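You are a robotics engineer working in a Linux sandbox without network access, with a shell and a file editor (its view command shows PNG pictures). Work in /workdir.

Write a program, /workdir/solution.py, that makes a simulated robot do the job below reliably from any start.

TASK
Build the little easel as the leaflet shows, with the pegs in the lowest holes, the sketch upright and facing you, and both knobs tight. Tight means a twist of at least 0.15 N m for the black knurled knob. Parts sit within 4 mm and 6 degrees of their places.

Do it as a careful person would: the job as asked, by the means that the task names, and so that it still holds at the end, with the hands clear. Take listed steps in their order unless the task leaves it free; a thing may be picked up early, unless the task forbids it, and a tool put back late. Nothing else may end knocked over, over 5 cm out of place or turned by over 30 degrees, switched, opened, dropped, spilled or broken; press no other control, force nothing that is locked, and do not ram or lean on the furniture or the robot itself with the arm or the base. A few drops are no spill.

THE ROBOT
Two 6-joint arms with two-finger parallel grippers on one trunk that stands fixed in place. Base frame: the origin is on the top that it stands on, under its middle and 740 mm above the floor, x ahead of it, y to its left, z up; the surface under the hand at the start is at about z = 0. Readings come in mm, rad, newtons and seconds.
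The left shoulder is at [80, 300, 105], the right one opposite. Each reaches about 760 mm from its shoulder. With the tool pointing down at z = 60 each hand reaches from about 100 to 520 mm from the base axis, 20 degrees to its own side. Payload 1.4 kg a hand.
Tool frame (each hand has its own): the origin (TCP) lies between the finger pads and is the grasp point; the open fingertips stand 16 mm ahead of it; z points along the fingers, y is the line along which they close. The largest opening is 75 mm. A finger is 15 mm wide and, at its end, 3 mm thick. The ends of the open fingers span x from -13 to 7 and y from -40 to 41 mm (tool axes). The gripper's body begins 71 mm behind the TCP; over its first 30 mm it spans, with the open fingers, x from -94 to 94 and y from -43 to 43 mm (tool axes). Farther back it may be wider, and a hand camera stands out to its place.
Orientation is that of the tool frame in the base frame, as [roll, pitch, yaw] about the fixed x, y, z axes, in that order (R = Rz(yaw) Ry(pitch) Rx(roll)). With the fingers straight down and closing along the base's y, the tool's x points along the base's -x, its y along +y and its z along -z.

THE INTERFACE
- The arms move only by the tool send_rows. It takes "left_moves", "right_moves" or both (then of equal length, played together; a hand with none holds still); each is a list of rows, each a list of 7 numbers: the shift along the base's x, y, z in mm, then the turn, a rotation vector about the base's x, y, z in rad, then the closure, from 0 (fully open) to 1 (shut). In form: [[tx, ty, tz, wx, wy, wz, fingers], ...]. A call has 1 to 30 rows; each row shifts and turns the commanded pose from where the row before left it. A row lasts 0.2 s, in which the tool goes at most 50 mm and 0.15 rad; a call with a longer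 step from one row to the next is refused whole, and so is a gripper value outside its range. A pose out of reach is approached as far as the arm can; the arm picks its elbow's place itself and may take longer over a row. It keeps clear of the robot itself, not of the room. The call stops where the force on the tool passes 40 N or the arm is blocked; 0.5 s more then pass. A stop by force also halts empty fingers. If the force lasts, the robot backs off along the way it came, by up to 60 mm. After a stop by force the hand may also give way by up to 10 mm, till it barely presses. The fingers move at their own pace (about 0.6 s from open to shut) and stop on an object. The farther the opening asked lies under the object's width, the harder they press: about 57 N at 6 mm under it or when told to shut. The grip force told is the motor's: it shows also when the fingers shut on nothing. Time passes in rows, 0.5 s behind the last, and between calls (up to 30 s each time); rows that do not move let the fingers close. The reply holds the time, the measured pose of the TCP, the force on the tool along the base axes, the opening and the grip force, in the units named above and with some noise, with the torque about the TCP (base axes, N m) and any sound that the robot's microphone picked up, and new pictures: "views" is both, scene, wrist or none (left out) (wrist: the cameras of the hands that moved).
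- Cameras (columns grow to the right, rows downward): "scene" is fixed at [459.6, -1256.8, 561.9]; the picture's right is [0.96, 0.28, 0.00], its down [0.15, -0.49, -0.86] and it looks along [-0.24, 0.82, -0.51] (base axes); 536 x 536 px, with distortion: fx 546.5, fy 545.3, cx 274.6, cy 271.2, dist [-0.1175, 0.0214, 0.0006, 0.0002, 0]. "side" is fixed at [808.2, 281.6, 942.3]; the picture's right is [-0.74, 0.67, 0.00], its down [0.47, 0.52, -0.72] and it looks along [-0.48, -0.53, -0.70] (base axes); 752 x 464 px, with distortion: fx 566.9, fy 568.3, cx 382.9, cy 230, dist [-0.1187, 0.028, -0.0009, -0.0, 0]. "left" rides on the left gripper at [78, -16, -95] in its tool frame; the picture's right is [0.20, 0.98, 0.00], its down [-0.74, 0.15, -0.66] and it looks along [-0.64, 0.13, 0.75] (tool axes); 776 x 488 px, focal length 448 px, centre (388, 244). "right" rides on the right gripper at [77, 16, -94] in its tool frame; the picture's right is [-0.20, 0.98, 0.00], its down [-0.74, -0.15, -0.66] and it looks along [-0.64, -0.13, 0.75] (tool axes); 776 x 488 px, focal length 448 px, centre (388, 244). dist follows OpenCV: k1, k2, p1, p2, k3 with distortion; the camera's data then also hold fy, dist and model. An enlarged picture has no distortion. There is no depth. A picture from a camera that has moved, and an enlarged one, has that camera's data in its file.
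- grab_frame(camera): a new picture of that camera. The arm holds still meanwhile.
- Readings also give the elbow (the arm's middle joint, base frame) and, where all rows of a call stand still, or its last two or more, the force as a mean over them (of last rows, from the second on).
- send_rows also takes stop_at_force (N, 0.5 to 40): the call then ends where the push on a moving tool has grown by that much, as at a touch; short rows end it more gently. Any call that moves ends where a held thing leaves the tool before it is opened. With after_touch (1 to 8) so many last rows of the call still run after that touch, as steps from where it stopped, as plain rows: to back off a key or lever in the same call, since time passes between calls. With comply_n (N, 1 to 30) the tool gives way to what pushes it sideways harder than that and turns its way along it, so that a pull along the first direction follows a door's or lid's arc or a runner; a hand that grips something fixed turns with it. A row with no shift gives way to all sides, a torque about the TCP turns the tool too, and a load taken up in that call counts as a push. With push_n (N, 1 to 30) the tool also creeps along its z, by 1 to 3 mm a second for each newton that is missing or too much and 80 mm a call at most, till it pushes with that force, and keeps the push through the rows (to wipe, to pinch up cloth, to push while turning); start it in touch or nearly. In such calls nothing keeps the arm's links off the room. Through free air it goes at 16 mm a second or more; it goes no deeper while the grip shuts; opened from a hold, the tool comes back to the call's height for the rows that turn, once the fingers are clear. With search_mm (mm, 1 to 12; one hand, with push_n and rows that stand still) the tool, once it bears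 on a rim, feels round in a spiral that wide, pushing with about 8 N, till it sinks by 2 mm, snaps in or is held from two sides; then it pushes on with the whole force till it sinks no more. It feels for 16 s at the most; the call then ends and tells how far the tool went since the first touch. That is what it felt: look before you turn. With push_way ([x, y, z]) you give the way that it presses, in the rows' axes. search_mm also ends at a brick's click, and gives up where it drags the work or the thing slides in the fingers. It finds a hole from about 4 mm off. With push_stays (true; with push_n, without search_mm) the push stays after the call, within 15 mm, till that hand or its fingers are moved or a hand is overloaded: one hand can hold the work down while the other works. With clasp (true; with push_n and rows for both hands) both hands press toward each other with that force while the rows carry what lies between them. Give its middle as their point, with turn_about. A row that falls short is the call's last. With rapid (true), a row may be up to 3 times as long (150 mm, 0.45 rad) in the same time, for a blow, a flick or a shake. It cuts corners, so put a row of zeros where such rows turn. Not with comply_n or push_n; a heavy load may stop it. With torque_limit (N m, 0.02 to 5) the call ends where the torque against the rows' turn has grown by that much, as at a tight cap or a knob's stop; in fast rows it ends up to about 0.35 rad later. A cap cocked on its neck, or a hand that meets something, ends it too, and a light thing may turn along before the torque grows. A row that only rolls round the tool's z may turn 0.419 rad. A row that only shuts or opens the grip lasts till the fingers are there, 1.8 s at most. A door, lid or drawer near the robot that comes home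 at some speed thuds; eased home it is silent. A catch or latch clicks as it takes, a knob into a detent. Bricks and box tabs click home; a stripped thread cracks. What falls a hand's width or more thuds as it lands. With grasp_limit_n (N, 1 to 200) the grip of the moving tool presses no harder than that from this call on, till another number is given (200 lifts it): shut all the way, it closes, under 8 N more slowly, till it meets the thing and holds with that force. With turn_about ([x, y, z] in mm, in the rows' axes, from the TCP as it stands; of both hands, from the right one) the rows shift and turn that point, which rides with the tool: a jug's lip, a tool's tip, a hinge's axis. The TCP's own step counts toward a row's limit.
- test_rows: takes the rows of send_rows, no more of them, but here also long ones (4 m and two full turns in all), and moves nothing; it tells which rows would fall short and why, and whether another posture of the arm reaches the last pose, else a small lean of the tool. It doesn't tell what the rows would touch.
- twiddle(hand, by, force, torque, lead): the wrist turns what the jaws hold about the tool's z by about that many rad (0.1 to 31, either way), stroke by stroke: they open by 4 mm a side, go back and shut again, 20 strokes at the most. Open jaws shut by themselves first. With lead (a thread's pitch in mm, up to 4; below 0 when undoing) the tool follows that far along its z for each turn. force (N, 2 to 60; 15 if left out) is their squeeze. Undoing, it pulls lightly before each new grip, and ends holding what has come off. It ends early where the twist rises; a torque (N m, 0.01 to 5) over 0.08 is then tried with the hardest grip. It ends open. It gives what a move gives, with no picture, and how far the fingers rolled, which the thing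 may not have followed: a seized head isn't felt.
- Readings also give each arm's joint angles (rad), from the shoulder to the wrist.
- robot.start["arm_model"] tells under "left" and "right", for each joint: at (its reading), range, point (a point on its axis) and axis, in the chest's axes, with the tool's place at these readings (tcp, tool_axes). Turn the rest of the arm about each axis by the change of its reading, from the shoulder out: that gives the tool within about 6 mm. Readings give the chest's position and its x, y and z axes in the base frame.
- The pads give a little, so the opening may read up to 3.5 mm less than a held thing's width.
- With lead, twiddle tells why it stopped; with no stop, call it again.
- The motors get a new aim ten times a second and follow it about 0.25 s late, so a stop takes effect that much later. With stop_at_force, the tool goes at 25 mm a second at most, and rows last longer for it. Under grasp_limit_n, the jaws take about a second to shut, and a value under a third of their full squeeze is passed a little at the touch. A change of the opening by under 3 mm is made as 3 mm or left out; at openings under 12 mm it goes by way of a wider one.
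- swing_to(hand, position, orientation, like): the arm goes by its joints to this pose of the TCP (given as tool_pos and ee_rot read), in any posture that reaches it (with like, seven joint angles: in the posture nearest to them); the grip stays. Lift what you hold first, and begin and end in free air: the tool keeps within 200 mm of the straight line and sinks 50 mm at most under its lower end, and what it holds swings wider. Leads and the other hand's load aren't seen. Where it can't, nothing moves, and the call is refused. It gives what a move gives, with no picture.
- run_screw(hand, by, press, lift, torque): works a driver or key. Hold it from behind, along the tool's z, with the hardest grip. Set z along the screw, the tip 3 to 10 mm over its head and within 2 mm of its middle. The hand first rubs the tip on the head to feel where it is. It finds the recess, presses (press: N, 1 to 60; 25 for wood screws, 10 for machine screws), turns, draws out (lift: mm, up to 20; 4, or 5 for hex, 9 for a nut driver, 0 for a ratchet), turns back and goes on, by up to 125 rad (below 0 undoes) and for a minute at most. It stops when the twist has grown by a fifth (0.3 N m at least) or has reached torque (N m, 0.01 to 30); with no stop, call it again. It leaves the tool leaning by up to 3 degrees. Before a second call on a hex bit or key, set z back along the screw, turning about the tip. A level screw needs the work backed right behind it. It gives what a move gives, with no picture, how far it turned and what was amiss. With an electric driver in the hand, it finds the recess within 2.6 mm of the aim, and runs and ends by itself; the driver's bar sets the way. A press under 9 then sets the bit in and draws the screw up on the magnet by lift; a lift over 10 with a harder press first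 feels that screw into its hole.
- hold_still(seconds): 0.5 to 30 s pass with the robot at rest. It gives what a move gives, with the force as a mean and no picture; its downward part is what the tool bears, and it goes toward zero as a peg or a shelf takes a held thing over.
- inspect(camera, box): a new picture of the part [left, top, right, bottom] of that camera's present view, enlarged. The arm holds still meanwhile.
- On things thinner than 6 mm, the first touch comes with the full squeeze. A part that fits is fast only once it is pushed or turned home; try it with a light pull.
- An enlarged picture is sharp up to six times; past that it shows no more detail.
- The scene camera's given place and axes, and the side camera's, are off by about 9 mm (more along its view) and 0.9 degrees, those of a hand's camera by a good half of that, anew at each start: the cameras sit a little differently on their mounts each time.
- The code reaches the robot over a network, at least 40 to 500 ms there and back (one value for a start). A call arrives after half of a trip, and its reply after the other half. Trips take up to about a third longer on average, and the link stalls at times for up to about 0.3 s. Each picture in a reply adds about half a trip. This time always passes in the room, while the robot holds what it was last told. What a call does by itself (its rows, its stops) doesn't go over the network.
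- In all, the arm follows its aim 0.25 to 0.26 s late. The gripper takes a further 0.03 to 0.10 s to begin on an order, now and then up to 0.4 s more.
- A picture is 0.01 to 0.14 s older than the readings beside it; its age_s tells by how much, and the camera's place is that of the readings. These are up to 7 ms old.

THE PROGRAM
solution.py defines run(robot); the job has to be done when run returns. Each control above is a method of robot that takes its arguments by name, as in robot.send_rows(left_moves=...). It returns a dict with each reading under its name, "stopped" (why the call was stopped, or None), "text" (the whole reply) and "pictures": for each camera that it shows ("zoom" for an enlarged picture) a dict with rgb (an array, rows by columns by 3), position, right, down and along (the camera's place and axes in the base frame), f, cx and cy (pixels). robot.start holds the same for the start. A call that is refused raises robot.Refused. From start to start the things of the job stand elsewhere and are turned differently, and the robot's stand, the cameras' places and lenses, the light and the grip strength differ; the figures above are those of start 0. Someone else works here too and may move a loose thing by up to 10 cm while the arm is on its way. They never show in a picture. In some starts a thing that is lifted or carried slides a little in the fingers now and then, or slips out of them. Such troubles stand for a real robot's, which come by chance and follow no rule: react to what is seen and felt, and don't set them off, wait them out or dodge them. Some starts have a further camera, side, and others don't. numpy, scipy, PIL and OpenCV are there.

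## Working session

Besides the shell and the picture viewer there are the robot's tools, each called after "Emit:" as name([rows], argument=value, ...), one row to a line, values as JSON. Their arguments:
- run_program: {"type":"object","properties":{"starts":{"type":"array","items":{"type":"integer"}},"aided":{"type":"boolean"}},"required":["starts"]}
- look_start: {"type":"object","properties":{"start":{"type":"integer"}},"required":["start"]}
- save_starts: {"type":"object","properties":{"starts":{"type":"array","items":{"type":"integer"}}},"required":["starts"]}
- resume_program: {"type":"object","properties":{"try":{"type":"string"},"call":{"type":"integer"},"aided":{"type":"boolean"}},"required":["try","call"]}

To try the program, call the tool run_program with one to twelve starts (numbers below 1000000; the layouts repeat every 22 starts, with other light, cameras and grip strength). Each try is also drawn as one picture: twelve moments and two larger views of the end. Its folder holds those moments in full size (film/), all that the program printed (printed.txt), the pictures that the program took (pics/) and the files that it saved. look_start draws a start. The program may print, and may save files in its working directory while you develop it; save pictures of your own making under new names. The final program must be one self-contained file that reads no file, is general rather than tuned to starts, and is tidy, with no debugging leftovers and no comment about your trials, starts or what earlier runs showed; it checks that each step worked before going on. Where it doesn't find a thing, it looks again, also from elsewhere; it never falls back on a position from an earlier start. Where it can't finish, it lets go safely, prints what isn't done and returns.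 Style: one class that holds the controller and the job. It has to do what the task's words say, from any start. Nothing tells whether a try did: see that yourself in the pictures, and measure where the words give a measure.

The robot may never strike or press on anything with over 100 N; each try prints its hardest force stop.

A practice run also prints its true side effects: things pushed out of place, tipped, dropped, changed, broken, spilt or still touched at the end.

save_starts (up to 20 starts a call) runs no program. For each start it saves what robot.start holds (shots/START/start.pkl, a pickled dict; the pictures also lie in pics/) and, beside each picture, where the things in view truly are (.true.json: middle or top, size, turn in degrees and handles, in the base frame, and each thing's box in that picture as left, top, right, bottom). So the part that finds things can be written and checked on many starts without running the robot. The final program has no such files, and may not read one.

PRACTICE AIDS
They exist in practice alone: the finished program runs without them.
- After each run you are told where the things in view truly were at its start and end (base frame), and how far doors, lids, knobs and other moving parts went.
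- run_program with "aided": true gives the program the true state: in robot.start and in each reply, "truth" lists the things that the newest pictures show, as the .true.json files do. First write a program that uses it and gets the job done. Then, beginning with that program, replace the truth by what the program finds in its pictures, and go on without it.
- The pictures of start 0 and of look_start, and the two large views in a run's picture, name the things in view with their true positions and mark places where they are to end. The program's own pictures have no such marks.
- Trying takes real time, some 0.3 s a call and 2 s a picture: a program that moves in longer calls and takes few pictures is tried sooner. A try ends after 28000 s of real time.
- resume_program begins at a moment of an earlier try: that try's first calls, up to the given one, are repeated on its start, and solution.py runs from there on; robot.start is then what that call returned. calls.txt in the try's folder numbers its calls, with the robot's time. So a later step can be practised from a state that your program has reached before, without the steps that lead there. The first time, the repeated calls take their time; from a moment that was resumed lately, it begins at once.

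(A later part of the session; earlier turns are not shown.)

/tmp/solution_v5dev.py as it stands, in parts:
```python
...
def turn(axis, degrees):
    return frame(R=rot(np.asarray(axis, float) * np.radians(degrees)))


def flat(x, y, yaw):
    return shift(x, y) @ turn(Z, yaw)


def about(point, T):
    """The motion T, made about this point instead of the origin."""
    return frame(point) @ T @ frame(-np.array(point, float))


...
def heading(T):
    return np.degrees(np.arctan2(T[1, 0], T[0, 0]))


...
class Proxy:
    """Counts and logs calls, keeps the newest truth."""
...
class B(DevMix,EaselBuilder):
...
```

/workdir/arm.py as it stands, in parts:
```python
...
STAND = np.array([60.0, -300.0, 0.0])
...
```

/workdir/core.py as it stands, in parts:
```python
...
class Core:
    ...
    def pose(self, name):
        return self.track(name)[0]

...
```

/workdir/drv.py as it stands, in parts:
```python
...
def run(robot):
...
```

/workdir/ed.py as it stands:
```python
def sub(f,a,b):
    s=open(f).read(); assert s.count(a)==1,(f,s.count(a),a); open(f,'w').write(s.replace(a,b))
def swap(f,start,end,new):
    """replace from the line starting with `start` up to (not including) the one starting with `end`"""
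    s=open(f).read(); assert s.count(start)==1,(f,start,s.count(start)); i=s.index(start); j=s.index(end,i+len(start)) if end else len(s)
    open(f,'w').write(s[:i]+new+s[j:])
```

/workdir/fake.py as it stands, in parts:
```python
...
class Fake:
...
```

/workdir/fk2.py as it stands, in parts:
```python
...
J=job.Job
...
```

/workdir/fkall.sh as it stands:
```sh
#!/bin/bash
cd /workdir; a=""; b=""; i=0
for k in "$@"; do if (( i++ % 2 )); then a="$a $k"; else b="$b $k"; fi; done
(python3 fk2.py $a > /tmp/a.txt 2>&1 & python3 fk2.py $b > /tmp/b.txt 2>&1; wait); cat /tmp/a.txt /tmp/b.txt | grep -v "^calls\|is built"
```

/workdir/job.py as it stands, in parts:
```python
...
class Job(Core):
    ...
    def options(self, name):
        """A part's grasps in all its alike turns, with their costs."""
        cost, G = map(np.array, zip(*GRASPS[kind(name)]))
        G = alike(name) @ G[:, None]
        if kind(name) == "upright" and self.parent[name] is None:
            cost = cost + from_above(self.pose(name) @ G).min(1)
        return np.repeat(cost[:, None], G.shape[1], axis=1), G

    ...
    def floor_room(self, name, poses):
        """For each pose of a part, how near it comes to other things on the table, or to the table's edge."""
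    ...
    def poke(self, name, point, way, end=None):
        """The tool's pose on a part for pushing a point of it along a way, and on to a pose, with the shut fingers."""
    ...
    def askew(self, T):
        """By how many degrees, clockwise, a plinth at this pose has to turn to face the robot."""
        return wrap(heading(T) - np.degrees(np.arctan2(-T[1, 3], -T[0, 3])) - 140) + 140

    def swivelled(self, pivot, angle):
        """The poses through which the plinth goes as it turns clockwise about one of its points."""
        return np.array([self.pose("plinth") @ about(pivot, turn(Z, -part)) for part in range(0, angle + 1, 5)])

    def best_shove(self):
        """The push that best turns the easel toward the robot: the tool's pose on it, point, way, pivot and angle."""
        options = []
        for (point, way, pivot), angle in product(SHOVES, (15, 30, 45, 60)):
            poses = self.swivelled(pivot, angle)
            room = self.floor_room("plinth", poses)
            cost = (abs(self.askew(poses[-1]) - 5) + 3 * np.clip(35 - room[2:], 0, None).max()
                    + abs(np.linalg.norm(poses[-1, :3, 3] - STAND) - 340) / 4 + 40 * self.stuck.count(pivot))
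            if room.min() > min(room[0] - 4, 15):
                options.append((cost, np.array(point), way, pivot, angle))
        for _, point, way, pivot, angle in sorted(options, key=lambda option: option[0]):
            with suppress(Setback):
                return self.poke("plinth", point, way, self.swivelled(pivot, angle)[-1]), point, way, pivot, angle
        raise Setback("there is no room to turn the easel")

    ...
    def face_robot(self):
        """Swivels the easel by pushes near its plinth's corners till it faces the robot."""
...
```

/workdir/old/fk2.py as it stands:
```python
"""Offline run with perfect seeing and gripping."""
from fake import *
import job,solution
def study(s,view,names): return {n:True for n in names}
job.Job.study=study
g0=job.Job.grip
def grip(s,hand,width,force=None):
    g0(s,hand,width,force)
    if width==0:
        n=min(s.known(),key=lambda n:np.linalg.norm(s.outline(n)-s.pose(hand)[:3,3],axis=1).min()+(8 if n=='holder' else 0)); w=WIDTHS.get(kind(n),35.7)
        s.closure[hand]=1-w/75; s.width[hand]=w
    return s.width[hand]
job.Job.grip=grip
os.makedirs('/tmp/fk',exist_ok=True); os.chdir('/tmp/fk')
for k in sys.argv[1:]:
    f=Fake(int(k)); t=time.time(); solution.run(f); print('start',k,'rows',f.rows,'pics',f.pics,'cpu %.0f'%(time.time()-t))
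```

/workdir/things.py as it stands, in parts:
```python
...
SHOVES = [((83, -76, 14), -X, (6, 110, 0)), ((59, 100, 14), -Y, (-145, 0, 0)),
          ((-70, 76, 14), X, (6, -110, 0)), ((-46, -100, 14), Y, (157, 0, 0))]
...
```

```bash
cd /workdir && export OMP_NUM_THREADS=1 && ./fkall.sh 6 9 10 13 11 15; grep -c "STEP" /tmp/fk/{6,9,10,13,11,15}/log.txt
```

```text
start 9 rows 4204 pics 280 cpu 68
start 13 rows 4042 pics 280 cpu 68
start 15 rows 4141 pics 279 cpu 65
#693 setback: there is no room to turn the easel face_robot face_robot best_shove
start 6 rows 4333 pics 286 cpu 73
#671 setback: there is no room to turn the easel face_robot face_robot best_shove
#681 setback: there is no room to turn the easel face_robot face_robot best_shove
#691 setback: there is no room to turn the easel face_robot face_robot best_shove
start 10 rows 4332 pics 298 cpu 79
start 11 rows 4147 pics 281 cpu 74
/tmp/fk/6/log.txt:17
/tmp/fk/9/log.txt:16
/tmp/fk/10/log.txt:19
/tmp/fk/13/log.txt:16
/tmp/fk/11/log.txt:16
/tmp/fk/15/log.txt:16
```

```bash
cd /workdir && cat core.py
```

```text
from contextlib import suppress
from itertools import pairwise, product
from things import *


class Setback(Exception):
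    """A step did not go as it should."""


class Failure(Exception):
    """The job cannot be finished."""


class Core:
    def __init__(self, robot):
        self.robot = robot
        self.random = np.random.default_rng(1)
        self.closure = 0.0
        self.note(robot.start)
        self.aim = self.reading
        self.idle = frame(robot.start["left_tool_pos"], Rotation.from_euler("xyz", robot.start["left_ee_rot"]).as_matrix())
        names = PARTS + ["scene", "side", "right", "zero", "flex", "play"]
        self.slot = {name: slice(6 * i, 6 * i + 6) for i, name in enumerate(names)}
        self.cover = np.zeros((6 * len(names),) * 2)
        self.parent, self.local = {"hand": None}, {}
        pictures = robot.start["pictures"]
        self.mount = inv(self.reading) @ camera_pose(pictures["right"])
        self.believe("zero", None, np.zeros(6), np.radians([1.5] * 3 + [2.2] * 3))
        self.believe("flex", None, FLEX.copy(), np.radians([0.01, 0.06, 0.08, 0.25, 0.25, 0.3]))
        self.believe("play", None, np.zeros(6), PLAY)
        self.believe("right", "hand", self.mount, spread(5, 0.6))
        self.lens = {name: {key: value for key, value in picture.items() if key != "rgb"} | {"size": picture["rgb"].shape}
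                     for name, picture in pictures.items()}
        self.fixed = [name for name in ("scene", "side") if name in pictures]
        for name in self.fixed:
            self.believe(name, None, camera_pose(pictures[name]), spread([8, 8, 14], 0.9))
        self.lenience = 0.0
        self.lost = {name: None for name in PARTS if name not in STOWED}
        for name in PARTS:
            self.believe(name, "holder" if name in STOWED else None, STOWED.get(name, UNSEEN), spread([0.5, 0.5, 0.2], 1))

    # ------------------------------------------------------------ what is where
    # One Kalman filter holds the arm's errors, the cameras' places and every part's pose on its parent.

    def note(self, reply):
        self.reading = frame(reply["right_tool_pos"], Rotation.from_euler("xyz", reply["right_ee_rot"]).as_matrix())
        self.width = max(reply["right_gripper_width"], 0.0)
        return reply

    def believe(self, name, parent, value, doubt):
        """Starts an estimate afresh, with deviations or a covariance for its doubt."""
        slot = self.slot[name]
        self.parent[name], self.local[name] = parent, value
        self.cover[slot, :] = self.cover[:, slot] = 0
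        self.cover[slot, slot] = np.diag(doubt ** 2) if doubt.ndim == 1 else doubt

    def lay(self, name, T, mm, degrees):
        """Starts afresh the estimate of a thing that lies on the table."""
        self.believe(name, None, T, room_doubt(name, T, [mm, mm, 0.3], [0.1, 0.1, degrees]))

    def loosen(self, name, share=1.0):
        """Adds to a thing's doubt a share of how it may have moved unnoticed: slipped, been pushed or settled."""
        parent, T = self.parent[name], self.local[name]
        if parent == "hand":
            A = adjoint(inv(T)) * spread([4, 0.3, 4], [0.8, 6, 0.8])
            doubt = A @ A.T
        elif parent is None:
            doubt = room_doubt(name, T, [10, 10, 0.2], [0.1, 0.1, 5])
        else:
            doubt = np.diag(spread(*LOOSENESS.get(kind(name), ([0.7, 0.7, 3], 1.5))) ** 2)
        self.cover[self.slot[name], self.slot[name]] += share ** 2 * doubt

    def bend(self, q):
        """By how much the joints truly stand beyond their readings."""
        return self.local["zero"] + self.local["play"] + self.local["flex"] * burden(q)

    def angles(self):
        q = joints(self.reading)
        return q + self.bend(q)

    def track(self, name):
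        """A thing's pose in the room, and how it changes with the filter's state."""
        T, J = np.eye(4), np.zeros((6, len(self.cover)))
        if name is None:
            return T, J
        if name == "hand":
            q = self.angles()
            F = chain(q)
            near = inv(F[6]) @ F[:6]
            axes = near[np.arange(6), :3, AXES]
            J[:, self.slot["zero"]] = J[:, self.slot["play"]] = np.c_[cross(near[:, :3, 3], axes), axes].T
            J[:, self.slot["flex"]] = J[:, self.slot["zero"]] * burden(q)
            return F[6], J
        T, J = self.track(self.parent[name])
        J = adjoint(inv(self.local[name])) @ J
        J[:, self.slot[name]] += np.eye(6)
        return T @ self.local[name], J

    def pose(self, name):
        return self.track(name)[0]

    def relation(self, base, name):
        (A, JA), (B, JB) = self.track(base), self.track(name)
        T = inv(A) @ B
        return T, JB - adjoint(inv(T)) @ JA

    def attach(self, name, parent, alike=np.eye(4)):
        """From now on the thing rides with this parent; alike turns its axes in a way that its shape does not show."""
        A = np.eye(len(self.cover))
        T, J = self.relation(parent, name)
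        self.parent[name], self.local[name], A[self.slot[name]] = parent, T @ alike, adjoint(inv(alike)) @ J
        self.cover = A @ self.cover @ A.T

    def absorb(self, base, name, pose, info, pull=np.zeros(6)):
        """Takes in a measured pose of one thing seen from another."""
        applied = np.zeros(len(self.cover))
        for _ in range(3):
            T, H = self.relation(base, name)
            gain = self.cover @ H.T @ np.linalg.inv(np.eye(6) + info @ H @ self.cover @ H.T)
            step = gain @ (info @ (untwist(inv(T) @ pose) + H @ applied) + pull) - applied
            applied += step
            for key, value in self.local.items():
                change = step[self.slot[key]]
                self.local[key] = value + change if value.ndim == 1 else value @ twist(change)
        self.cover = self.cover - gain @ info @ H @ self.cover
        self.cover = (self.cover + self.cover.T) / 2

    def shake(self, before):
        """After a move, the joints' small play no longer is what it was."""
        turned = np.degrees(np.abs(joints(before) - joints(self.reading)))
        keep = np.exp(-np.minimum(turned, 0.5) / 3 - turned / 20)
        slot = self.slot["play"]
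        self.local["play"] = keep * self.local["play"]
        self.cover[slot, :] *= keep[:, None]
        self.cover[:, slot] *= keep
        self.cover[slot, slot] += np.diag((1 - keep ** 2) * PLAY ** 2)

    def known(self):
        return [name for name in PARTS if not any(self.rides(name, other) for other in self.lost)]

    def rides(self, name, carrier):
        return name is not None and (name == carrier or self.rides(self.parent[name], carrier))

    def load(self, carrier="hand"):
        """All that rides on a carrier, each thing after those that carry it."""
        riders = [name for name in PARTS if self.parent[name] == carrier]
        return [carrier] * (carrier != "hand") + [name for rider in riders for name in self.load(rider)]

    def bearer(self, name):
        """The thing on the table or in the hand that carries this one, or the thing itself."""
        return name if self.parent[name] in (None, "hand") else self.bearer(self.parent[name])

    def assembly(self, names):
        """The shape of several things together, in the first one's frame."""
        return shape(SHAPES[kind(names[0])], *[placed(SHAPES[kind(name)], self.relation(names[0], name)[0]) for name in names[1:]])

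    def outline(self, name):
        return apply(self.pose(name), WIRES[kind(name)])

    # ------------------------------------------------------------ seeing

    def screens(self, camera, skip):
        """The solids that may hide things from a camera, in the camera's frame."""
        F, eye = chain(self.angles()), inv(self.pose(camera))
        bodies = [(SHAPES[kind(name)]["solids"], self.pose(name)) for name in self.known() if name not in skip]
        bodies += [([planes], F[link] @ shift(y=side * self.width / 2)) for link, side, planes, _ in ARM[2 * (camera == "right"):]]
        return [planes for solids, T in bodies for planes in moved(solids, eye @ T)]

    def picture(self, camera, points=None):
        """A view from that camera, enlarged round these points of the room where that shows more."""
        lens = self.lens[camera]
        size = np.array(lens["size"][1::-1], float)
        zoom = 1.0
        if points is not None:
            seen = apply(inv(self.pose(camera)), points)
            ray = (seen[:, :2] / np.maximum(seen[:, 2:], 1)).clip(-1, 1)
            ray *= 1 + (lens["dist"][0] if lens.get("dist") is not None else 0) * (ray ** 2).sum(1, keepdims=True)
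            uv = (ray * lens["f"] + [lens["cx"], lens["cy"]]).clip(0, size)
            zoom = min(6.0, (size / (np.ptp(uv, axis=0) + 0.05 * lens["f"])).min(), seen[:, 2].mean() / lens["f"] / 0.2)
        if zoom < 1.3:
            picture = self.robot.grab_frame(camera=camera)["pictures"][camera]
        else:
            half = size / zoom / 2
            middle = np.clip((uv.min(0) + uv.max(0)) / 2, half, size - half)
            window = [int(round(value)) for value in np.r_[middle - half, middle + half]]
            picture = self.robot.inspect(camera=camera, box=window)["pictures"]["zoom"]
        view = make_view(picture) | {"camera": camera}
        if camera == "right":
            self.reading = view["pose"] @ inv(self.mount)
        return view

    def match(self, view, names, model=None, hint=0):
        """Fits things, as one, to a view from where they are believed to be; the hint is what a glance has told."""
        T, H = self.relation(view["camera"], names[0])
        cover = np.linalg.inv(np.linalg.inv(1.5 * H @ self.cover @ H.T + np.diag(spread(0.2, 0.06) ** 2)) + hint)
        screens = [] if names == ["hand"] else self.screens(view["camera"], names)
        return fit(view, model or self.assembly(names), T, cover, screens)

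    def accept(self, view, name, found, mm=0.15, degrees=0.1):
        """Takes in a fit, allowing for flaws of the model and the lens."""
        flaws, ray = np.diag(spread(mm, degrees) ** 2), inv(found["pose"])[:3, 3]
        flaws[:3, :3] += np.outer(ray, ray) * (0.2 / np.ptp(WIRES.get(kind(name), 100 * np.eye(3)), axis=0).max()) ** 2
        if name == "sketch" and abs(unit(ray)[0]) < 0.35:
            flaws += np.diag(spread([0, 8, 5], [4, 0, 0]) ** 2)  # seen edge on, it tells little of its place in its plane
        soften = np.linalg.inv(np.eye(6) + found["info"] @ flaws)
        self.absorb(view["camera"], name, found["pose"], soften @ found["info"], soften @ found["pull"])

    def orient(self, view):
        """Finds roughly how a view lies from all that it shows together, so that no thing is taken for its neighbour."""
        eye = inv(self.pose(view["camera"]))
        names = [name for name in self.known() if not self.rides(name, "hand") and name != "leaflet"
                 and in_picture(view, pixels(view, apply(eye, self.outline(name)))).mean() > 0.25]
        if len(names) > 1:
            found = self.match(view, names)
            self.log("   orient", names, round(found["share"], 2), found["pieces"], round(found["odds"], 1))
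            if found["share"] > 0.5 and found["pieces"] > 30:
                self.accept(view, names[0], found, 2.5, 0.6)

    def catch_up(self, view, name, found):
        """Seeks a thing that fits badly farther off, first alone and then with what carries it."""
        needed = max(0.7, found["share"] + (-0.02 if found["odds"] > 4 else 0.12))
        for thing, share in ((name, 1), (self.bearer(name), 2)):
            if thing != "holder":
                cover = self.cover.copy()
                self.loosen(thing, share)
                wider = self.match(view, self.load(thing))
                moved_by = max(gap(wider["pose"], self.relation(view["camera"], thing)[0]))
                if wider["pieces"] >= 14 and wider["share"] > needed and moved_by > 2 * (share - 1):
                    self.log("   wider", thing, share, round(moved_by, 1))
                    if thing == name:
                        return wider
                    self.accept(view, thing, wider)
                    return self.match(view, [name])
                self.cover = cover
        return found

    def study(self, view, names):
        """Refines the named things from a view. Gives the share of its edges that each shows, unless it is hidden."""
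        shares = {}
        for name in names:
            found = self.match(view, [name])
            if found["pieces"] >= 10 and (found["share"] < 0.8 or found["odds"] > 4):
                found = self.catch_up(view, name, found)
            self.trace(view, name, found)
            if found["pieces"] >= 10 or found["share"] > 0.8:
                shares[name] = found["share"] * (found["odds"] < 5.5)
                if shares[name] > SEEN:
                    self.accept(view, name, found)
        return shares

    def look(self, names, camera="right", points=None):
        return self.study(self.picture(camera, points), names)

    def hidden(self, view, name, spared=None):
        """The pixels that the arm and the other known things cover."""
        F, eye = chain(self.angles()), inv(self.pose(view["camera"]))
        clouds = [apply(eye, self.outline(other)) for other in self.known() if not self.rides(other, name) and other != spared]
        clouds += [apply(eye @ F[link], points + Y * side * self.width / 2)
                   for link, side, _, points in ARM[2 * (view["camera"] == "right"):]]
        mask = np.zeros(view["rgb"].shape[:2], np.uint8)
        for points in clouds:
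            if (points[:, 2] > 10).sum() > 2:
                cv2.fillConvexPoly(mask, cv2.convexHull(pixels(view, points[points[:, 2] > 10]).astype(np.int32)), 1)
        return mask > 0

    def glance(self, view, name):
        """The likeliest poses, by colour alone, of a thing that lies on the table.

        Each comes with the turn that puts it the other way round, and with the share of it that is in view."""
        eye, hidden = inv(self.pose(view["camera"])), self.hidden(view, name)
        rest = LYING if kind(name) == "upright" else np.eye(4)
        points = apply(rest, wire(SHAPES[kind(name)]["body"]))
        middle, cell = np.r_[(points.min(0) + points.max(0))[:2] / 2, 0], 4.0
        table = np.moveaxis(np.mgrid[-200:820:cell, -1000:350:cell, 0:1], 0, 3)[:, :, 0]
        holder = self.pose("holder")
        ahead, top = apply(inv(holder), table)[..., 0], min(points[:, 2].max(), 20)
        tint = np.dstack([tints(view["rgb"]), ~hidden]).astype(np.float32)
        high, low = (cv2.remap(tint, pixels(view, apply(eye, table + height * Z)).astype(np.float32), None, cv2.INTER_LINEAR)
                     for height in (top, 0))
        inside = likeness(high, TINTS[kind(name)], 2 * self.lenience) * high[..., 3]
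        around = np.maximum(*(likeness(level, TINTS["table"]) * level[..., 3] for level in (high, low)))
        near = cv2.blur(inside, (3, 3) if np.ptp(points, axis=0)[:2].min() < 40 else (11, 11))
< truncated lines 283-382 >
...rent = before
        return False

    def boards(self, view):
        """For each heading, the likeliest pose in a view of a light, printed board of the leaflet's size, with a score."""
        blank = cv2.morphologyEx(view["rgb"], cv2.MORPH_CLOSE, np.ones((7, 7), np.uint8))
        paper = likeness(tints(blank), TINTS["leaflet"]).clip(0) * ~self.hidden(view, "leaflet")
        ink = (cv2.blur(paper * (view["rgb"].sum(2) < 0.75 * blank.sum(2)), (21, 21)) / 0.05).clip(0, 1)
        shade = np.pad(paper * (1 + ink), 1)
        across, up = np.linspace(-0.96, 0.96, 9), (0.03, 0.3, 0.6, 0.97)
        u, v = np.array([*product(across, up), *product(across, (-0.03, 1.03)), *product((-1.05, 1.05), up)]).T
        points = np.c_[96.5 - 151.5 * v, 210 * u, 265 * v.clip(0)]
        inside = (np.abs(u) < 1) & (np.abs(v - 0.5) < 0.5)
        weights = inside / inside.sum() - ~inside / (~inside).sum()
        holder, places = self.pose("holder"), np.mgrid[TABLE[0]:0:10, -900:0:10, 0:1].reshape(3, -1).T
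        for yaw in range(-45, 46, 3):
            seen = apply(inv(self.pose(view["camera"])) @ holder, places[:, None] + apply(turn(Z, yaw), points))
            column, row = (pixels(view, seen) + 1.5).clip(0, np.subtract(shade.shape[::-1], 1)).astype(int).T
            scores = weights @ shade[row, column]
            yield scores.max(), holder @ flat(*places[scores.argmax(), :2], yaw), view

    def find_leaflet(self):
        """Seeks the leaflet, which the arm has to keep clear of, with every camera."""
        guesses = [guess for camera in self.fixed + ["right"] for guess in self.boards(self.picture(camera))]
        before = self.cover.copy(), dict(self.local)
        for score, T, view in sorted(guesses, key=lambda guess: -guess[0])[:8]:
            self.lay("leaflet", T, 20, 4)
            found = self.match(view, ["leaflet"])
            self.log("   leaflet", view["camera"], T[:2, 3], round(score, 2), round(found["share"], 2))
            if score > 0.6 and found["share"] > 0.85:
                self.lost.pop("leaflet", None)
                return self.accept(view, "leaflet", found)
        self.cover, self.local = before

    def see_fingers(self, view):
        found = self.match(view, ["hand"], finger_outline(self.width))
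        if found["share"] > 0.7:
            self.accept(view, "hand", found)

    # ------------------------------------------------------------ keeping clear

    def obstacles(self, skip=(), placed=None):
        """What the arm must keep clear of: (solids, lowest corner, highest corner) in the room's frame."""
        poses = {name: self.pose(name) for name in PARTS if not self.rides(name, "hand")} | (placed or {})
        bodies = [(moved(SHAPES[kind(name)]["solids"], T), apply(T, WIRES[kind(name)]))
                  for name, T in poses.items() if name not in skip]
        bodies += [([hull(points)], points) for points in [*ROBOT, apply(self.pose("holder"), WALL)]]
        return [(solids, points.min(0), points.max(0)) for solids, points in bodies]

    def slack(self, q):
        """How far in degrees the joints, and their readings, are from the nearest limit."""
        zero = self.local["zero"]
        return np.degrees(np.minimum(q - LIMITS[0] - zero.clip(0), LIMITS[1] - q + zero.clip(None, 0)).min(-1))

    def clearance(self, q, obstacles, width, carried=np.zeros((0, 3)), far=40.0):
        """For each set of joint angles, how near the arm and what it carries come to anything, in mm."""
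        F, read = chain(np.stack([np.atleast_2d(q), np.atleast_2d(q) - self.local["zero"]]))
        clouds = [(link, points + Y * side * width / 2) for link, side, _, points in ARM] + [(6, carried)]
        cloud = np.concatenate([points @ F[:, link, :3, :3].transpose(0, 2, 1) + F[:, link, None, :3, 3]
                                for link, points in clouds], axis=1)
        room = np.minimum(cloud[..., 2], far)
        x, y, z = np.ascontiguousarray(cloud.reshape(-1, 3).T)
        for solids, low, high in obstacles:
            near = np.flatnonzero(np.abs(y - (low[1] + high[1]) / 2) < (high[1] - low[1]) / 2 + far)
            for values, i in ((z, 2), (x, 0)):
                near = near[np.abs(values[near] - (low[i] + high[i]) / 2) < (high[i] - low[i]) / 2 + far]
            for planes in solids if len(near) else ():
                distance = (planes[:, :3] @ cloud.reshape(-1, 3)[near].T - planes[:, 3:]).max(0)
                room.flat[near] = np.minimum(room.flat[near], distance)
        return np.minimum(room.min(1), self_room(read, width, carried, self.idle))

    def strain(self, poses, obstacles=None, width=0.0, cost=0.0):
        """A cost for each row of tool poses, which grows near joint limits and obstacles; inf where one is impossible."""
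        q = joints(poses)
        free = self.slack(q).min(-1)
        cost = cost + np.where(free > 2.5, 0.12 * np.clip(14 - free, 0, None), np.inf)
        if obstacles is not None:
            room = np.full(len(cost), 12.0)
            for angles, opening in zip(q.transpose(1, 0, 2), np.broadcast_to(width, q.shape[1])):
                index = np.flatnonzero(np.isfinite(cost) & (room > 1.5))
                for part in np.array_split(index, len(index) // 60 + 1) if len(index) else ():
                    room[part] = np.minimum(room[part], self.clearance(angles[part], obstacles, opening, far=12.0))
            cost = cost + np.where(room > 1.5, 5 / room.clip(1), np.inf)
        return cost

    def carried(self):
        return np.concatenate([np.zeros((0, 3))] + [apply(self.relation("hand", name)[0], WIRES[kind(name)])
                                                    for name in self.load()])

    def route(self, goal, margin):
        """Joint angles that lead to the goal's and keep clear of everything."""
        obstacles, carried = self.obstacles(), self.carried()
        width = max(self.width, 75 * (1 - self.closure))
        ends = np.array([self.angles(), goal])
        room = self.clearance(ends, obstacles, width, carried)
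        lever = np.array([420, 400, 330, 230, 180, 110])

        def spare(q):
            away = np.linalg.norm((q[:, None] - ends) * lever, axis=2)
            needed = np.minimum(margin, (np.minimum(room - 1.5, 0.75 * room) + 0.12 * away).min(1))
            return self.clearance(q, obstacles, width, carried) - needed

        def extend(a, b):
            """How far toward b the way from a is free."""
            q = np.linspace(a, b, int(np.linalg.norm((b - a) * lever) / 16) + 2)
            for first in range(1, len(q), 12):
                blocked = np.flatnonzero(spare(q[first:first + 12]) < 0)
                if len(blocked):
                    return q[max(first + blocked[0] - 2, 0)]
            return b

        T = chain(ends)[:, 6]
        targets = [joints(shift(z=up) @ T[end] @ shift(z=-back)) for up, back in ((40, 0), (0, 45), (70, 45)) for end in (0, 1)]
        trees, path = [[[ends[0]]], [[ends[1]]]], list(ends) if (extend(*ends) == goal).all() else None
        for attempt in range(0 if path else 700):
            margin = max(margin - 0.1 * (attempt > 80), 10)
            lift = self.random.normal(size=6) * [0.5, 0.7, 0.7, 1, 0.7, 1] - [0, 0.7, 0.7, 0.7, 0, 0]
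            target = ends[0] + self.random.uniform() * (goal - ends[0]) + min(0.2 + attempt / 100, 0.8) * lift
            target = np.clip(targets[attempt] if attempt < len(targets) else target, LIMITS[0] + 0.1, LIMITS[1] - 0.1)
            for tree in (trees[attempt % 2], trees[1 - attempt % 2]):
                branch = min(tree, key=lambda branch: np.linalg.norm((branch[-1] - target) * lever))
                target = extend(branch[-1], target)
                tree.append(branch + [target])
            if (trees[0][-1][-1] == trees[1][-1][-1]).all():
                path = trees[0][-1] + trees[1][-1][-2::-1]
                break
        if not path:
            raise Setback("the arm finds no free way")
        for attempt in range(30 if len(path) > 2 else 0):
            length = np.r_[0, np.linalg.norm(np.diff(path, axis=0) * lever, axis=1).cumsum()]
            places = length[np.sort(self.random.choice(len(path), 2, False))] if attempt % 3 else np.sort(self.random.uniform(0, length[-1], 2))
            a, b = np.array([np.interp(places, length, column) for column in np.transpose(path)]).T
            if np.linalg.norm((b - a) * lever) < np.ptp(places) - 8 and (extend(a, b) == b).all():
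                path = [q for q, at in zip(path, length) if at < places[0]] + [a, b] + [q for q, at in zip(path, length) if at > places[1]]
        return path

    def viewpoint(self, points, toward, skip):
        """A pose of the tool from which its camera sees these points well, from about that direction."""
        count, middle = 3500, (points.min(0) + points.max(0)) / 2
        distance = 150 + 0.6 * np.ptp(points, axis=0).max()
        back = 0.45 * self.random.normal(size=(count, 3))
        back += np.where(np.arange(count)[:, None] % 3, unit(toward), 0.6 * unit(STAND - middle) + Z)
        back /= np.linalg.norm(back, axis=1)[:, None]
        right = cross(self.random.normal(size=(count, 3)), back)
        right /= np.linalg.norm(right, axis=1)[:, None]
        C = np.tile(np.eye(4), (count, 1, 1))
        stretch = np.exp(self.random.uniform(-0.16, 0.65, count))
        C[:, :3] = np.stack([right, cross(right, back), -back, middle + back * distance * stretch[:, None]], axis=2)
        C = C @ turn(X, -15 if self.lost else -9)
        q = joints(C @ inv(self.local["right"]))
        cost = (np.abs(q - self.angles()) @ [1.5, 1, 1, 0.7, 0.7, 0.5] * 0.12 + 2.5 * (1 - back @ unit(toward))
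                + 0.8 * np.abs(np.log(stretch)) + np.where(self.slack(q) > 6, 0, np.inf))
        best, order = [], np.argsort(cost)[:np.isfinite(cost).sum()]
        for part in np.array_split(order, len(order) // 40 + 1):
            if len(best) < 24 and len(part):
                room = self.clearance(q[part], self.obstacles(), self.width, self.carried())
                cost[part] += 0.1 * (40 - room)
                best += list(part[room > 18])
        if not best:
            raise Setback("the hand finds no place to look from")
        screens = [planes for solids, _, _ in self.obstacles(skip) for planes in solids]
        hidden = [behind(points[::len(points) // 60 + 1], C[i, :3, 3], screens, 1.0).mean() for i in best]
        return chain(q[best[np.argmin(cost[best] + 2 * np.array(hidden))]])[6]

    # ------------------------------------------------------------ moving
    # self.aim is what the tool's pose would read if nothing held the arm back.

    def as_read(self, T):
        """What the tool's pose reads when it truly is this one, or as near as the joints allow."""
        q = joints(T)
        return chain(np.clip(q - self.bend(q), LIMITS[0] + 0.01, LIMITS[1] - 0.01))[6]

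    def send(self, poses, pace, rest=1, **options):
        """Moves the aim through these poses, by no more than the pace in mm a row; tells why it was stopped."""
        rows, before = [], self.reading
        for pose in poses:
            step = np.r_[pose[:3, 3] - self.aim[:3, 3], rotvec(pose @ inv(self.aim))]
            count = int(max(np.linalg.norm(step[:3]) / pace, np.linalg.norm(step[3:]) / min(0.14, pace / 150))) + 1
            rows += [[*map(float, step / count), self.closure]] * count
            self.aim = pose
        rows += [[0.0] * 6 + [self.closure]] * rest
        for first in range(0, len(rows), 30):
            reply = self.note(self.robot.send_rows(right_moves=rows[first:first + 30], **options))
            if reply["stopped"] or "out of reach" in reply["text"]:
                self.aim = self.reading
                break
        self.shake(before)
        return reply["stopped"]

    def travel(self, T, margin=22.0):
        """Goes to a pose by a free way."""
        if self.slack(joints(T)) < -2:
            raise Setback("a pose is out of the arm's reach")
        self.relax(25)
        nodes = self.route(joints(T), margin)
        q = np.concatenate([np.linspace(a, b, 10) for a, b in zip(nodes, nodes[1:])])
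        F = chain(q)[:, 6]
        length = np.r_[0, np.cumsum([max(np.multiply(gap(A, B), (1, 6))) for A, B in zip(F, F[1:])])]
        share = np.linspace(0, 1, int(length[-1] / (26 if self.load() else 36)) + 3)[1:]
        places = length[-1] * (share - np.sin(2 * np.pi * share) / 14)
        poses = [self.as_read(T) for T in chain(np.array([np.interp(places, length, column) for column in q.T]).T)[:, 6]]
        self.aim = self.reading
        stopped = self.send(poses, 48)
        if stopped or gap(self.reading, poses[-1])[0] > 30:
            raise Setback(f"the arm did not get there: {stopped or 'it is out of reach'}")

    def follow(self, poses, pace=15.0, **options):
        """Aims through these poses, whatever the tool may touch."""
        return self.send([self.as_read(T) for T in poses], pace, **options)

    def go(self, T, pace=15.0):
        """Goes straight to a pose from where the tool hangs free, as far as the joints allow."""
        self.relax(25)
        self.aim = self.reading
        poses = np.array([between(self.pose("hand"), T, share) for share in np.linspace(0, 1, 9)])
        slack = self.slack(joints(poses))
        self.follow([poses[slack > min(slack[0], 0) - 1.5][-1]], pace)

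    def short_of(self, goal, back):
        """A pose that far behind a goal from which the tool can come in, leaning no more than the joints' range asks."""
        leans = self.random.normal(size=(300, 3)) * np.linspace(0, 0.2, 300)[:, None]
        poses = np.array([shift(z=back / 3 * (number % 2 == 0)) @ goal @ frame(R=rot(lean)) @ shift(z=-back)
                          for number, lean in enumerate(leans)])
        return poses[(np.linalg.norm(leans, axis=1) - np.minimum(self.slack(joints(poses)), 2) / 10).argmin()]

    def settle(self, T, within, tries=2, point=(0, 0, 0)):
        """Corrects till a point of the tool is where it would be in this pose."""
        for _ in range(tries):
            now = self.pose("hand")
            if np.linalg.norm(apply(now, point) - apply(T, point)) < within and gap(now, T)[1] < within:
                break
            self.go(between(now, T, 0.75))
        self.aim = self.reading

    def relax(self, beyond=1.5):
        """Takes the aim back to where the tool is held, so that it does not spring away when it lets go."""
        if gap(self.aim, self.reading)[0] > beyond:
            self.send([self.reading], 8, rest=0)

    def spread_to(self, width):
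        """Sets the opening in mm that the fingers take during the next move."""
        self.closure = float(np.clip(1 - width / 75, 0, 1))

    def grip(self, width, force=200):
        """Opens or shuts to a width in mm, with no more than a force in N."""
        self.spread_to(width)
        self.send([], 1, grasp_limit_n=force)
        return self.width
```

```bash
cd /workdir && grep -n "shove\|setback\|slide\|easel is\|is not" /tmp/fk/10/log.txt | cut -c1-190; echo; grep -n "shove\|setback\|slide\|easel is\|is not" /tmp/fk/6/log.txt | cut -c1-190; grep -n "SHOVES" -B3 -A8 things.py; grep -n "ASKEW" things.py; cat fk2.py; cat ck.py; ls /tmp/fk/10
```

```text
44:slide plinth 21 [ 386.83 -206.28  -50.  ] [-31.76  82.2   37.57]
210:slide upright 1 21 [ 386.83 -206.28  -92.  ] [  0.    -8.05 110.61]
828:shove (157, 0, 0) 15 116.17153712664538
835:shoved [  4.   35.3  -0.    0.   -0.  -12.9] [-4.83 13.64  5.19]
837:shove (6, 110, 0) 15 101.71922297495104
844:shoved [-24.6   4.2  -0.    0.   -0.  -12.9] [-13.04  -3.21   7.89]
846:SAY setback: there is no room to turn the easel ['face_robot', 'face_robot', 'best_shove']
859:SAY setback: there is no room to turn the easel ['face_robot', 'face_robot', 'best_shove']
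872:SAY setback: there is no room to turn the easel ['face_robot', 'face_robot', 'best_shove']
885:shove (6, 110, 0) 15 85.69128182894076
891:shoved [-24.6   4.2  -0.    0.   -0.  -12.9] [-13.14   3.25   8.4 ]
893:shove (-145, 0, 0) 15 69.79121659773682
898:shoved [ -3.7 -32.6   0.    0.   -0.  -12.9] [  5.   -14.25   0.66]
900:shove (157, 0, 0) 60 54.9096574622144
908:shoved [  4.   35.3  -0.    0.   -0.  -12.9] [-1.34 13.44  1.18]
910:shoved [  4.   35.3  -0.    0.   -0.  -12.9] [-2.09 13.58  1.19]
912:shoved [  4.   35.3   0.    0.    0.  -12.9] [-2.72 13.61  1.33]
914:shoved [  4.   35.3   0.    0.    0.  -12.9] [-3.27 13.66  1.5 ]
922:SAY the easel is built 

46:slide plinth 21 [ 386.83 -206.28  -50.  ] [-31.76  82.2   37.57]
221:slide upright 1 21 [ 386.83 -206.28  -92.  ] [  0.    -8.05 110.61]
850:shove (157, 0, 0) 15 116.12016654779234
857:shoved [  4.   35.3   0.    0.    0.  -12.9] [-5.13 13.67  3.76]
859:shove (6, 110, 0) 15 101.67078115292156
866:shoved [-24.6   4.2  -0.    0.    0.  -12.9] [-13.05  -3.66   8.17]
868:SAY setback: there is no room to turn the easel ['face_robot', 'face_robot', 'best_shove']
881:shove (6, 110, 0) 15 85.64138853372862
887:shoved [-24.6   4.2  -0.    0.    0.  -12.9] [-12.96  -0.22   9.15]
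889:shove (-145, 0, 0) 15 69.74079624404197
894:shoved [ -3.7 -32.6  -0.    0.    0.  -12.9] [  4.96 -14.25   0.85]
896:shove (157, 0, 0) 60 54.855205174074854
903:shoved [  4.   35.3   0.   -0.    0.  -12.9] [-1.38 13.36  0.9 ]
905:shoved [  4.   35.3   0.   -0.    0.  -12.9] [-1.92 13.44  0.96]
907:shoved [  4.   35.3   0.   -0.    0.  -12.9] [-2.46 13.42  1.05]
909:shoved [  4.   35.3   0.   -0.    0.  -12.9] [-2.96 13.46  1.17]
917:SAY the easel is built 
154-                         for down in (Y, X, -X)]),
155-}
156-# Pushes that swivel the finished easel clockwise: the point, the way, and the point about which it then turns.
157:SHOVES = [((83, -76, 14), -X, (6, 110, 0)), ((59, 100, 14), -Y, (-145, 0, 0)),
158-          ((-70, 76, 14), X, (6, -110, 0)), ((-46, -100, 14), Y, (157, 0, 0))]
159-ASKEW = 18  # how far in degrees the easel may look past the robot
160-SEATS = {"trough": shift(55.7, 0, 23), "ledge": shift(z=78), "sketch": shift(19, 0, 87), "clamp": shift(z=178),
161-         "rail": shift(z=214.5)}
162-for number, y in enumerate(POSTS, 1):
163-    SEATS |= {f"upright {number}": shift(0, y, 4), f"brace {number}": shift(-9.5, y, 16),
164-              f"peg {number}": shift(-21, y, 69.5) @ turn(Y, 90), f"knob {number}": shift(0, y, 235)}
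165-HOSTS = dict.fromkeys(SEATS, "plinth") | {"peg 1": "upright 1", "peg 2": "upright 2", "sketch": "ledge",
159:ASKEW = 18  # how far in degrees the easel may look past the robot
"""Offline run with perfect seeing and gripping."""
from fake import *
import job,drv,traceback
J=job.Job
TRUTH=pickle.load(open('/workdir/truth.pkl','rb'))
J.study=lambda s,view,names:{n:1 for n in names}
J.orient=lambda s,v:None
J.find_leaflet=lambda s:None
J.sight_easel=lambda s:True
def shut(s,name,w): s.grip(w)
J.shut=shut
def locate(s):
    if s.lost:
        s.robot.last_truth=TRUTH[int(k)%22]; s.from_truth(); assert list(s.lost)==['leaflet'],s.lost; s.lost.clear(); H=s.pose('holder'); s.lay('leaflet',H@flat(-240,-625,0) if abs(heading(H))<20 else flat(295,-582,45),5,2)
J.locate=locate
def secure(s,name,old=J.secure):
    if name==os.environ.get('ROLL') and not s.mounted(name) and not hasattr(s,'rolled'): s.rolled=1; s.make_room(name); s.local[name]=s.local[name]@turn(Z,90)
    old(s,name)
J.secure=secure
def stroke(s,name,G,start,end,pace,old=J.stroke):
    s.spread_to(30); s.spread_to=lambda w:None
    try: old(s,name,G,start,end,pace)
    finally: del s.spread_to
    return s.off_seat(name)[2]<-6.4
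J.stroke=stroke
DevMix.check=lambda s,n=None:None
DevMix.save=lambda s,t:s.log('CK',t,s.robot._r.rows,s.robot._r.pics,'%.0f'%(time.time()-s.robot.t0))
for k in sys.argv[1:]:
    os.makedirs(f'/tmp/fk/{k}',exist_ok=True); os.chdir(f'/tmp/fk/{k}')
    f=Fake(int(k)); t=time.time(); drv.LIMIT=500; drv.run(f)
    print('start',k,'rows',f.rows,'pics',f.pics,'cpu %.0f'%(time.time()-t),flush=True)
import sys; args=sys.argv[1:]; sys.argv=sys.argv[:1]
from fake import *
import drv
from job import *
os.chdir('/tmp/fk')
def ck(run,tag):
    n,d=pickle.load(open(f'/workdir/runs/{run}/ck_{tag}.pkl','rb')); b=drv.B.__new__(drv.B); b.__dict__.update(d)
    f=Fake(0); f.T['right']=b.reading; b.robot=Proxy(f); return b
def raw(run):
    out={}
    with open(f'/workdir/runs/{run}/raw.pkl','rb') as f:
        while f.peek(1): r=pickle.load(f); out[r[0]]=r[1:]
    return out
def reading(r): return frame(r['right_tool_pos'],Rotation.from_euler('xyz',r['right_ee_rot']).as_matrix())
def nearest(b,q,skip,width):
    out=[]
    F=chain(q)
    for n in PARTS:
        if n in skip or b.rides(n,'hand'): continue
        sol=moved(SHAPES[kind(n)]['solids'],b.pose(n))
        for i,(link,side,_,pts) in enumerate(ARM):
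            P=apply(F[link],pts+Y*side*width/2); d=min((s[:,:3]@P.T-s[:,3:]).max(0).min() for s in sol); out.append((round(d,1),n,i))
    return sorted(out)[:4]
log.txt
raw.pkl
```

```bash
cd /workdir && export OMP_NUM_THREADS=1 && cat > t_sh.py <<'E'
import sys,os
sys.argv=['x']
exec(open('fk2.py').read().split("for k in sys.argv")[0])
import copy
old=J.face_robot
def fr(s):
    d={a:b for a,b in s.__dict__.items() if a!='robot'}
    pickle.dump(d,open(f'/tmp/fk/face_{k}.pkl','wb')); raise SystemExit
J.face_robot=fr
for k in os.environ['KS'].split():
    os.makedirs(f'/tmp/fk/{k}',exist_ok=True); os.chdir(f'/tmp/fk/{k}')
    f=Fake(int(k)); drv.LIMIT=500
    try: drv.run(f)
    except SystemExit: pass
E
(KS=10 python3 t_sh.py >/tmp/a.txt 2>&1 & KS=6 python3 t_sh.py > /tmp/b.txt 2>&1; wait); cat /tmp/a.txt /tmp/b.txt; ls -la /tmp/fk/*.pkl; cat drv.py
```

```text
-rw-r--r-- 1 agent agent  187488 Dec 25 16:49 /tmp/fk/ck_cal.pkl
-rw-r--r-- 1 agent agent  187488 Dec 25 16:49 /tmp/fk/ck_drag.pkl
-rw-r--r-- 1 agent agent  187489 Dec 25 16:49 /tmp/fk/ck_trough.pkl
-rw-r--r-- 1 agent agent  146626 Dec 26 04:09 /tmp/fk/face_10.pkl
-rw-r--r-- 1 agent agent  146627 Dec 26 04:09 /tmp/fk/face_6.pkl
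-rw-r--r-- 1 agent agent 4545758 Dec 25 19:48 /tmp/fk/out.pkl
-rw-r--r-- 1 agent agent       0 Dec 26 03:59 /tmp/fk/raw.pkl
import sys,glob,traceback; sys.path.insert(0,'/workdir')
from devk import *
from job import *
import job
LIMIT=5400; STOP=os.environ.get("STOP"); RESUME=None
class Done(BaseException): pass
class B(DevMix,Job):
    def say(s,*a): s.robot.log('==',*a)
    def calibrate(s):
        s.log('FOUND',s.known()); s.save('survey'); Job.calibrate(s); s.log('FIXED',s.fixed); s.check(); s.save('cal')
    def secure(s,name):
        new=not s.mounted(name)
        if new: s.log('STEP',name)
        Job.secure(s,name)
        if new: s.log('OFF',name,s.off_seat(name)); s.check([name]); s.save(name.replace(' ',''))
        if name==STOP: raise Done
    def face_robot(s):
        new=s.askew(s.pose('plinth'))>=ASKEW
        if new: s.log('STEP face')
        Job.face_robot(s)
        if new: s.check(['plinth']); s.save('face%d'%len(s.tight))
    def tighten(s,name):
        s.log('STEP tighten',name); Job.tighten(s,name); s.check([name]); s.save('tight'+name[-1])
    def recover(s):
        s.log('RECOVER'); s.fails=getattr(s,'fails',0)+1
        if s.fails>8: raise Done
        Job.recover(s)
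def run(robot):
    watchdog(LIMIT)
    if RESUME and robot.start.get('time_s',0)>1:
        b=B.restore(robot,RESUME)
    else: b=B(Proxy(robot))
    def tell(*a):
        e=sys.exc_info()[1]; where=[x.name for x in traceback.extract_tb(e.__traceback__)][2:] if e else ''
        print(f'#{b.robot.n}',*a,*where); b.log('SAY',*a,where)
    job.print=tell
    try: b.run()
    except Done: pass
    b.check(); print('calls',b.robot.n,'t %.0f'%b.robot.time,'real %.0f'%(time.time()-b.robot.t0))
```

```bash
cd /workdir && export OMP_NUM_THREADS=1 && cat > t_sh2.py <<'E'
from ck import *
def load(k):
    d=pickle.load(open(f'/tmp/fk/face_{k}.pkl','rb')); b=drv.B.__new__(drv.B); b.__dict__.update(d)
    f=Fake(0); f.T['right']=b.reading; b.robot=Proxy(f); return b
b=load(10)
for pivot,ang in (((157,0,0),13),((6,110,0),13)):
    b.local['plinth']=b.pose('plinth')@about(pivot,turn(Z,-ang))
T=b.pose('plinth'); print(T[:2,3],heading(T),b.askew(T),np.linalg.norm(T[:3,3]-STAND), b.pose('holder')[:2,3], heading(b.pose('holder')))
for (point,way,pivot),angle in product(SHOVES,(15,30,45,60)):
    poses=b.swivelled(pivot,angle); room=b.floor_room('plinth',poses); ok=0
    if angle<=30:
      for _ in range(4):
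        try: b.poke('plinth',np.array(point),way,poses[-1]); ok+=1
        except Setback: pass
    print(pivot,angle,np.round(room[[0,-1]]),round(room.min()),round(np.linalg.norm(poses[-1,:3,3]-STAND)),ok)
E
python3 t_sh2.py
```

```text
[ 432.3  -189.12] -117.93642575125872 85.69128182894076 388.4644566083453 [230.17  20.26] 0.13333436391100434
(6, 110, 0) 15 [29. 20.] 20 412 2
(6, 110, 0) 30 [29. 12.] 12 440 2
(6, 110, 0) 45 [29.  7.] 7 469 0
(6, 110, 0) 60 [29.  4.] 4 497 0
(-145, 0, 0) 15 [29. 26.] 26 366 0
(-145, 0, 0) 30 [ 29. -10.] -10 356 0
(-145, 0, 0) 45 [ 29. -11.] -11 360 0
(-145, 0, 0) 60 [ 29. -11.] -11 377 0
(6, -110, 0) 15 [29. 36.] 29 367 0
(6, -110, 0) 30 [29. 51.] 29 342 0
(6, -110, 0) 45 [29. 84.] 29 315 0
(6, -110, 0) 60 [29. 89.] 29 286 0
(157, 0, 0) 15 [29. 12.] 12 415 4
(157, 0, 0) 30 [29.  3.] 3 435 4
(157, 0, 0) 45 [29.  3.] 2 449 0
(157, 0, 0) 60 [29. 11.] 2 456 0
```

```bash
cd /workdir && export OMP_NUM_THREADS=1 && python3 - <<'E'
from ed import sub
sub('job.py','''            if room.min() > min(room[0] - 4, 15):
                options.append((cost, np.array(point), way, pivot, angle))
''','''            if room.min() > min(room[0] - 4, 15):
                options += [(cost + 100 * again, np.array(point), way, pivot, angle) for again in range(4)]
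            elif room.min() > min(room[0] - 8, 5):
                options.append((cost + 400, np.array(point), way, pivot, angle))
''')
E
cat > t_sh3.py <<'E'
import sys,os
sys.argv=['x']
exec(open('fk2.py').read().split("for k in sys.argv")[0])
os.chdir('/tmp/fk')
k=os.environ['KS']
for seed in range(3):
    d=pickle.load(open(f'/tmp/fk/face_{k}.pkl','rb')); b=drv.B.__new__(drv.B); b.__dict__.update(d)
    f=Fake(int(k)); f.T['right']=b.reading; b.robot=Proxy(f); b.random=np.random.default_rng(seed)
    b.local['plinth']=b.local['plinth']@flat(*(b.random.normal(size=3)*[6,6,3]))
    log=[]; b.log=lambda *a: log.append(a) if a[0]=='shove' else None
    t=time.time()
    try: J.face_robot(b); r='ok'
    except Setback as e: r=str(e)
    print(k,seed,r,[(a[1][:2],a[2],round(a[3])) for a in log],b.pose('plinth')[:2,3].round(),round(time.time()-t),flush=True)
E
(KS=10 python3 t_sh3.py >/tmp/a.txt 2>&1 & KS=6 python3 t_sh3.py > /tmp/b.txt 2>&1; wait); cat /tmp/a.txt /tmp/b.txt
```

```text
10 0 ok [((157, 0), 15, 118), ((6, 110), 15, 104), ((6, 110), 15, 88), ((-145, 0), 15, 72), ((157, 0), 60, 57)] [ 451. -279.] 7
10 1 ok [((157, 0), 15, 117), ((6, 110), 15, 103), ((6, 110), 15, 87), ((-145, 0), 15, 71), ((157, 0), 60, 56)] [ 455. -282.] 8
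10 2 ok [((157, 0), 15, 115), ((6, 110), 15, 101), ((6, 110), 15, 85), ((-145, 0), 15, 69), ((157, 0), 60, 54)] [ 445. -283.] 10
6 0 ok [((157, 0), 15, 118), ((6, 110), 15, 104), ((6, 110), 15, 88), ((-145, 0), 15, 72), ((157, 0), 60, 57)] [ 451. -279.] 8
6 1 ok [((157, 0), 15, 117), ((6, 110), 30, 103), ((-145, 0), 15, 71), ((157, 0), 60, 56)] [ 455. -282.] 7
6 2 ok [((157, 0), 15, 115), ((6, 110), 15, 101), ((6, 110), 15, 85), ((-145, 0), 15, 69), ((157, 0), 60, 54)] [ 444. -283.] 10
```

```bash
cd /workdir && export OMP_NUM_THREADS=1 && mkdir -p old/v6 && cp geo.py arm.py things.py core.py job.py build.py old/v6/ && python3 build.py dev && cp solution.py /tmp/solution_v6dev.py && python3 t_built.py 0 2>&1 | tail -5
```

```text
2375 lines
#695 the easel is built
calls 695 t 0 real 63
rows 4021
```

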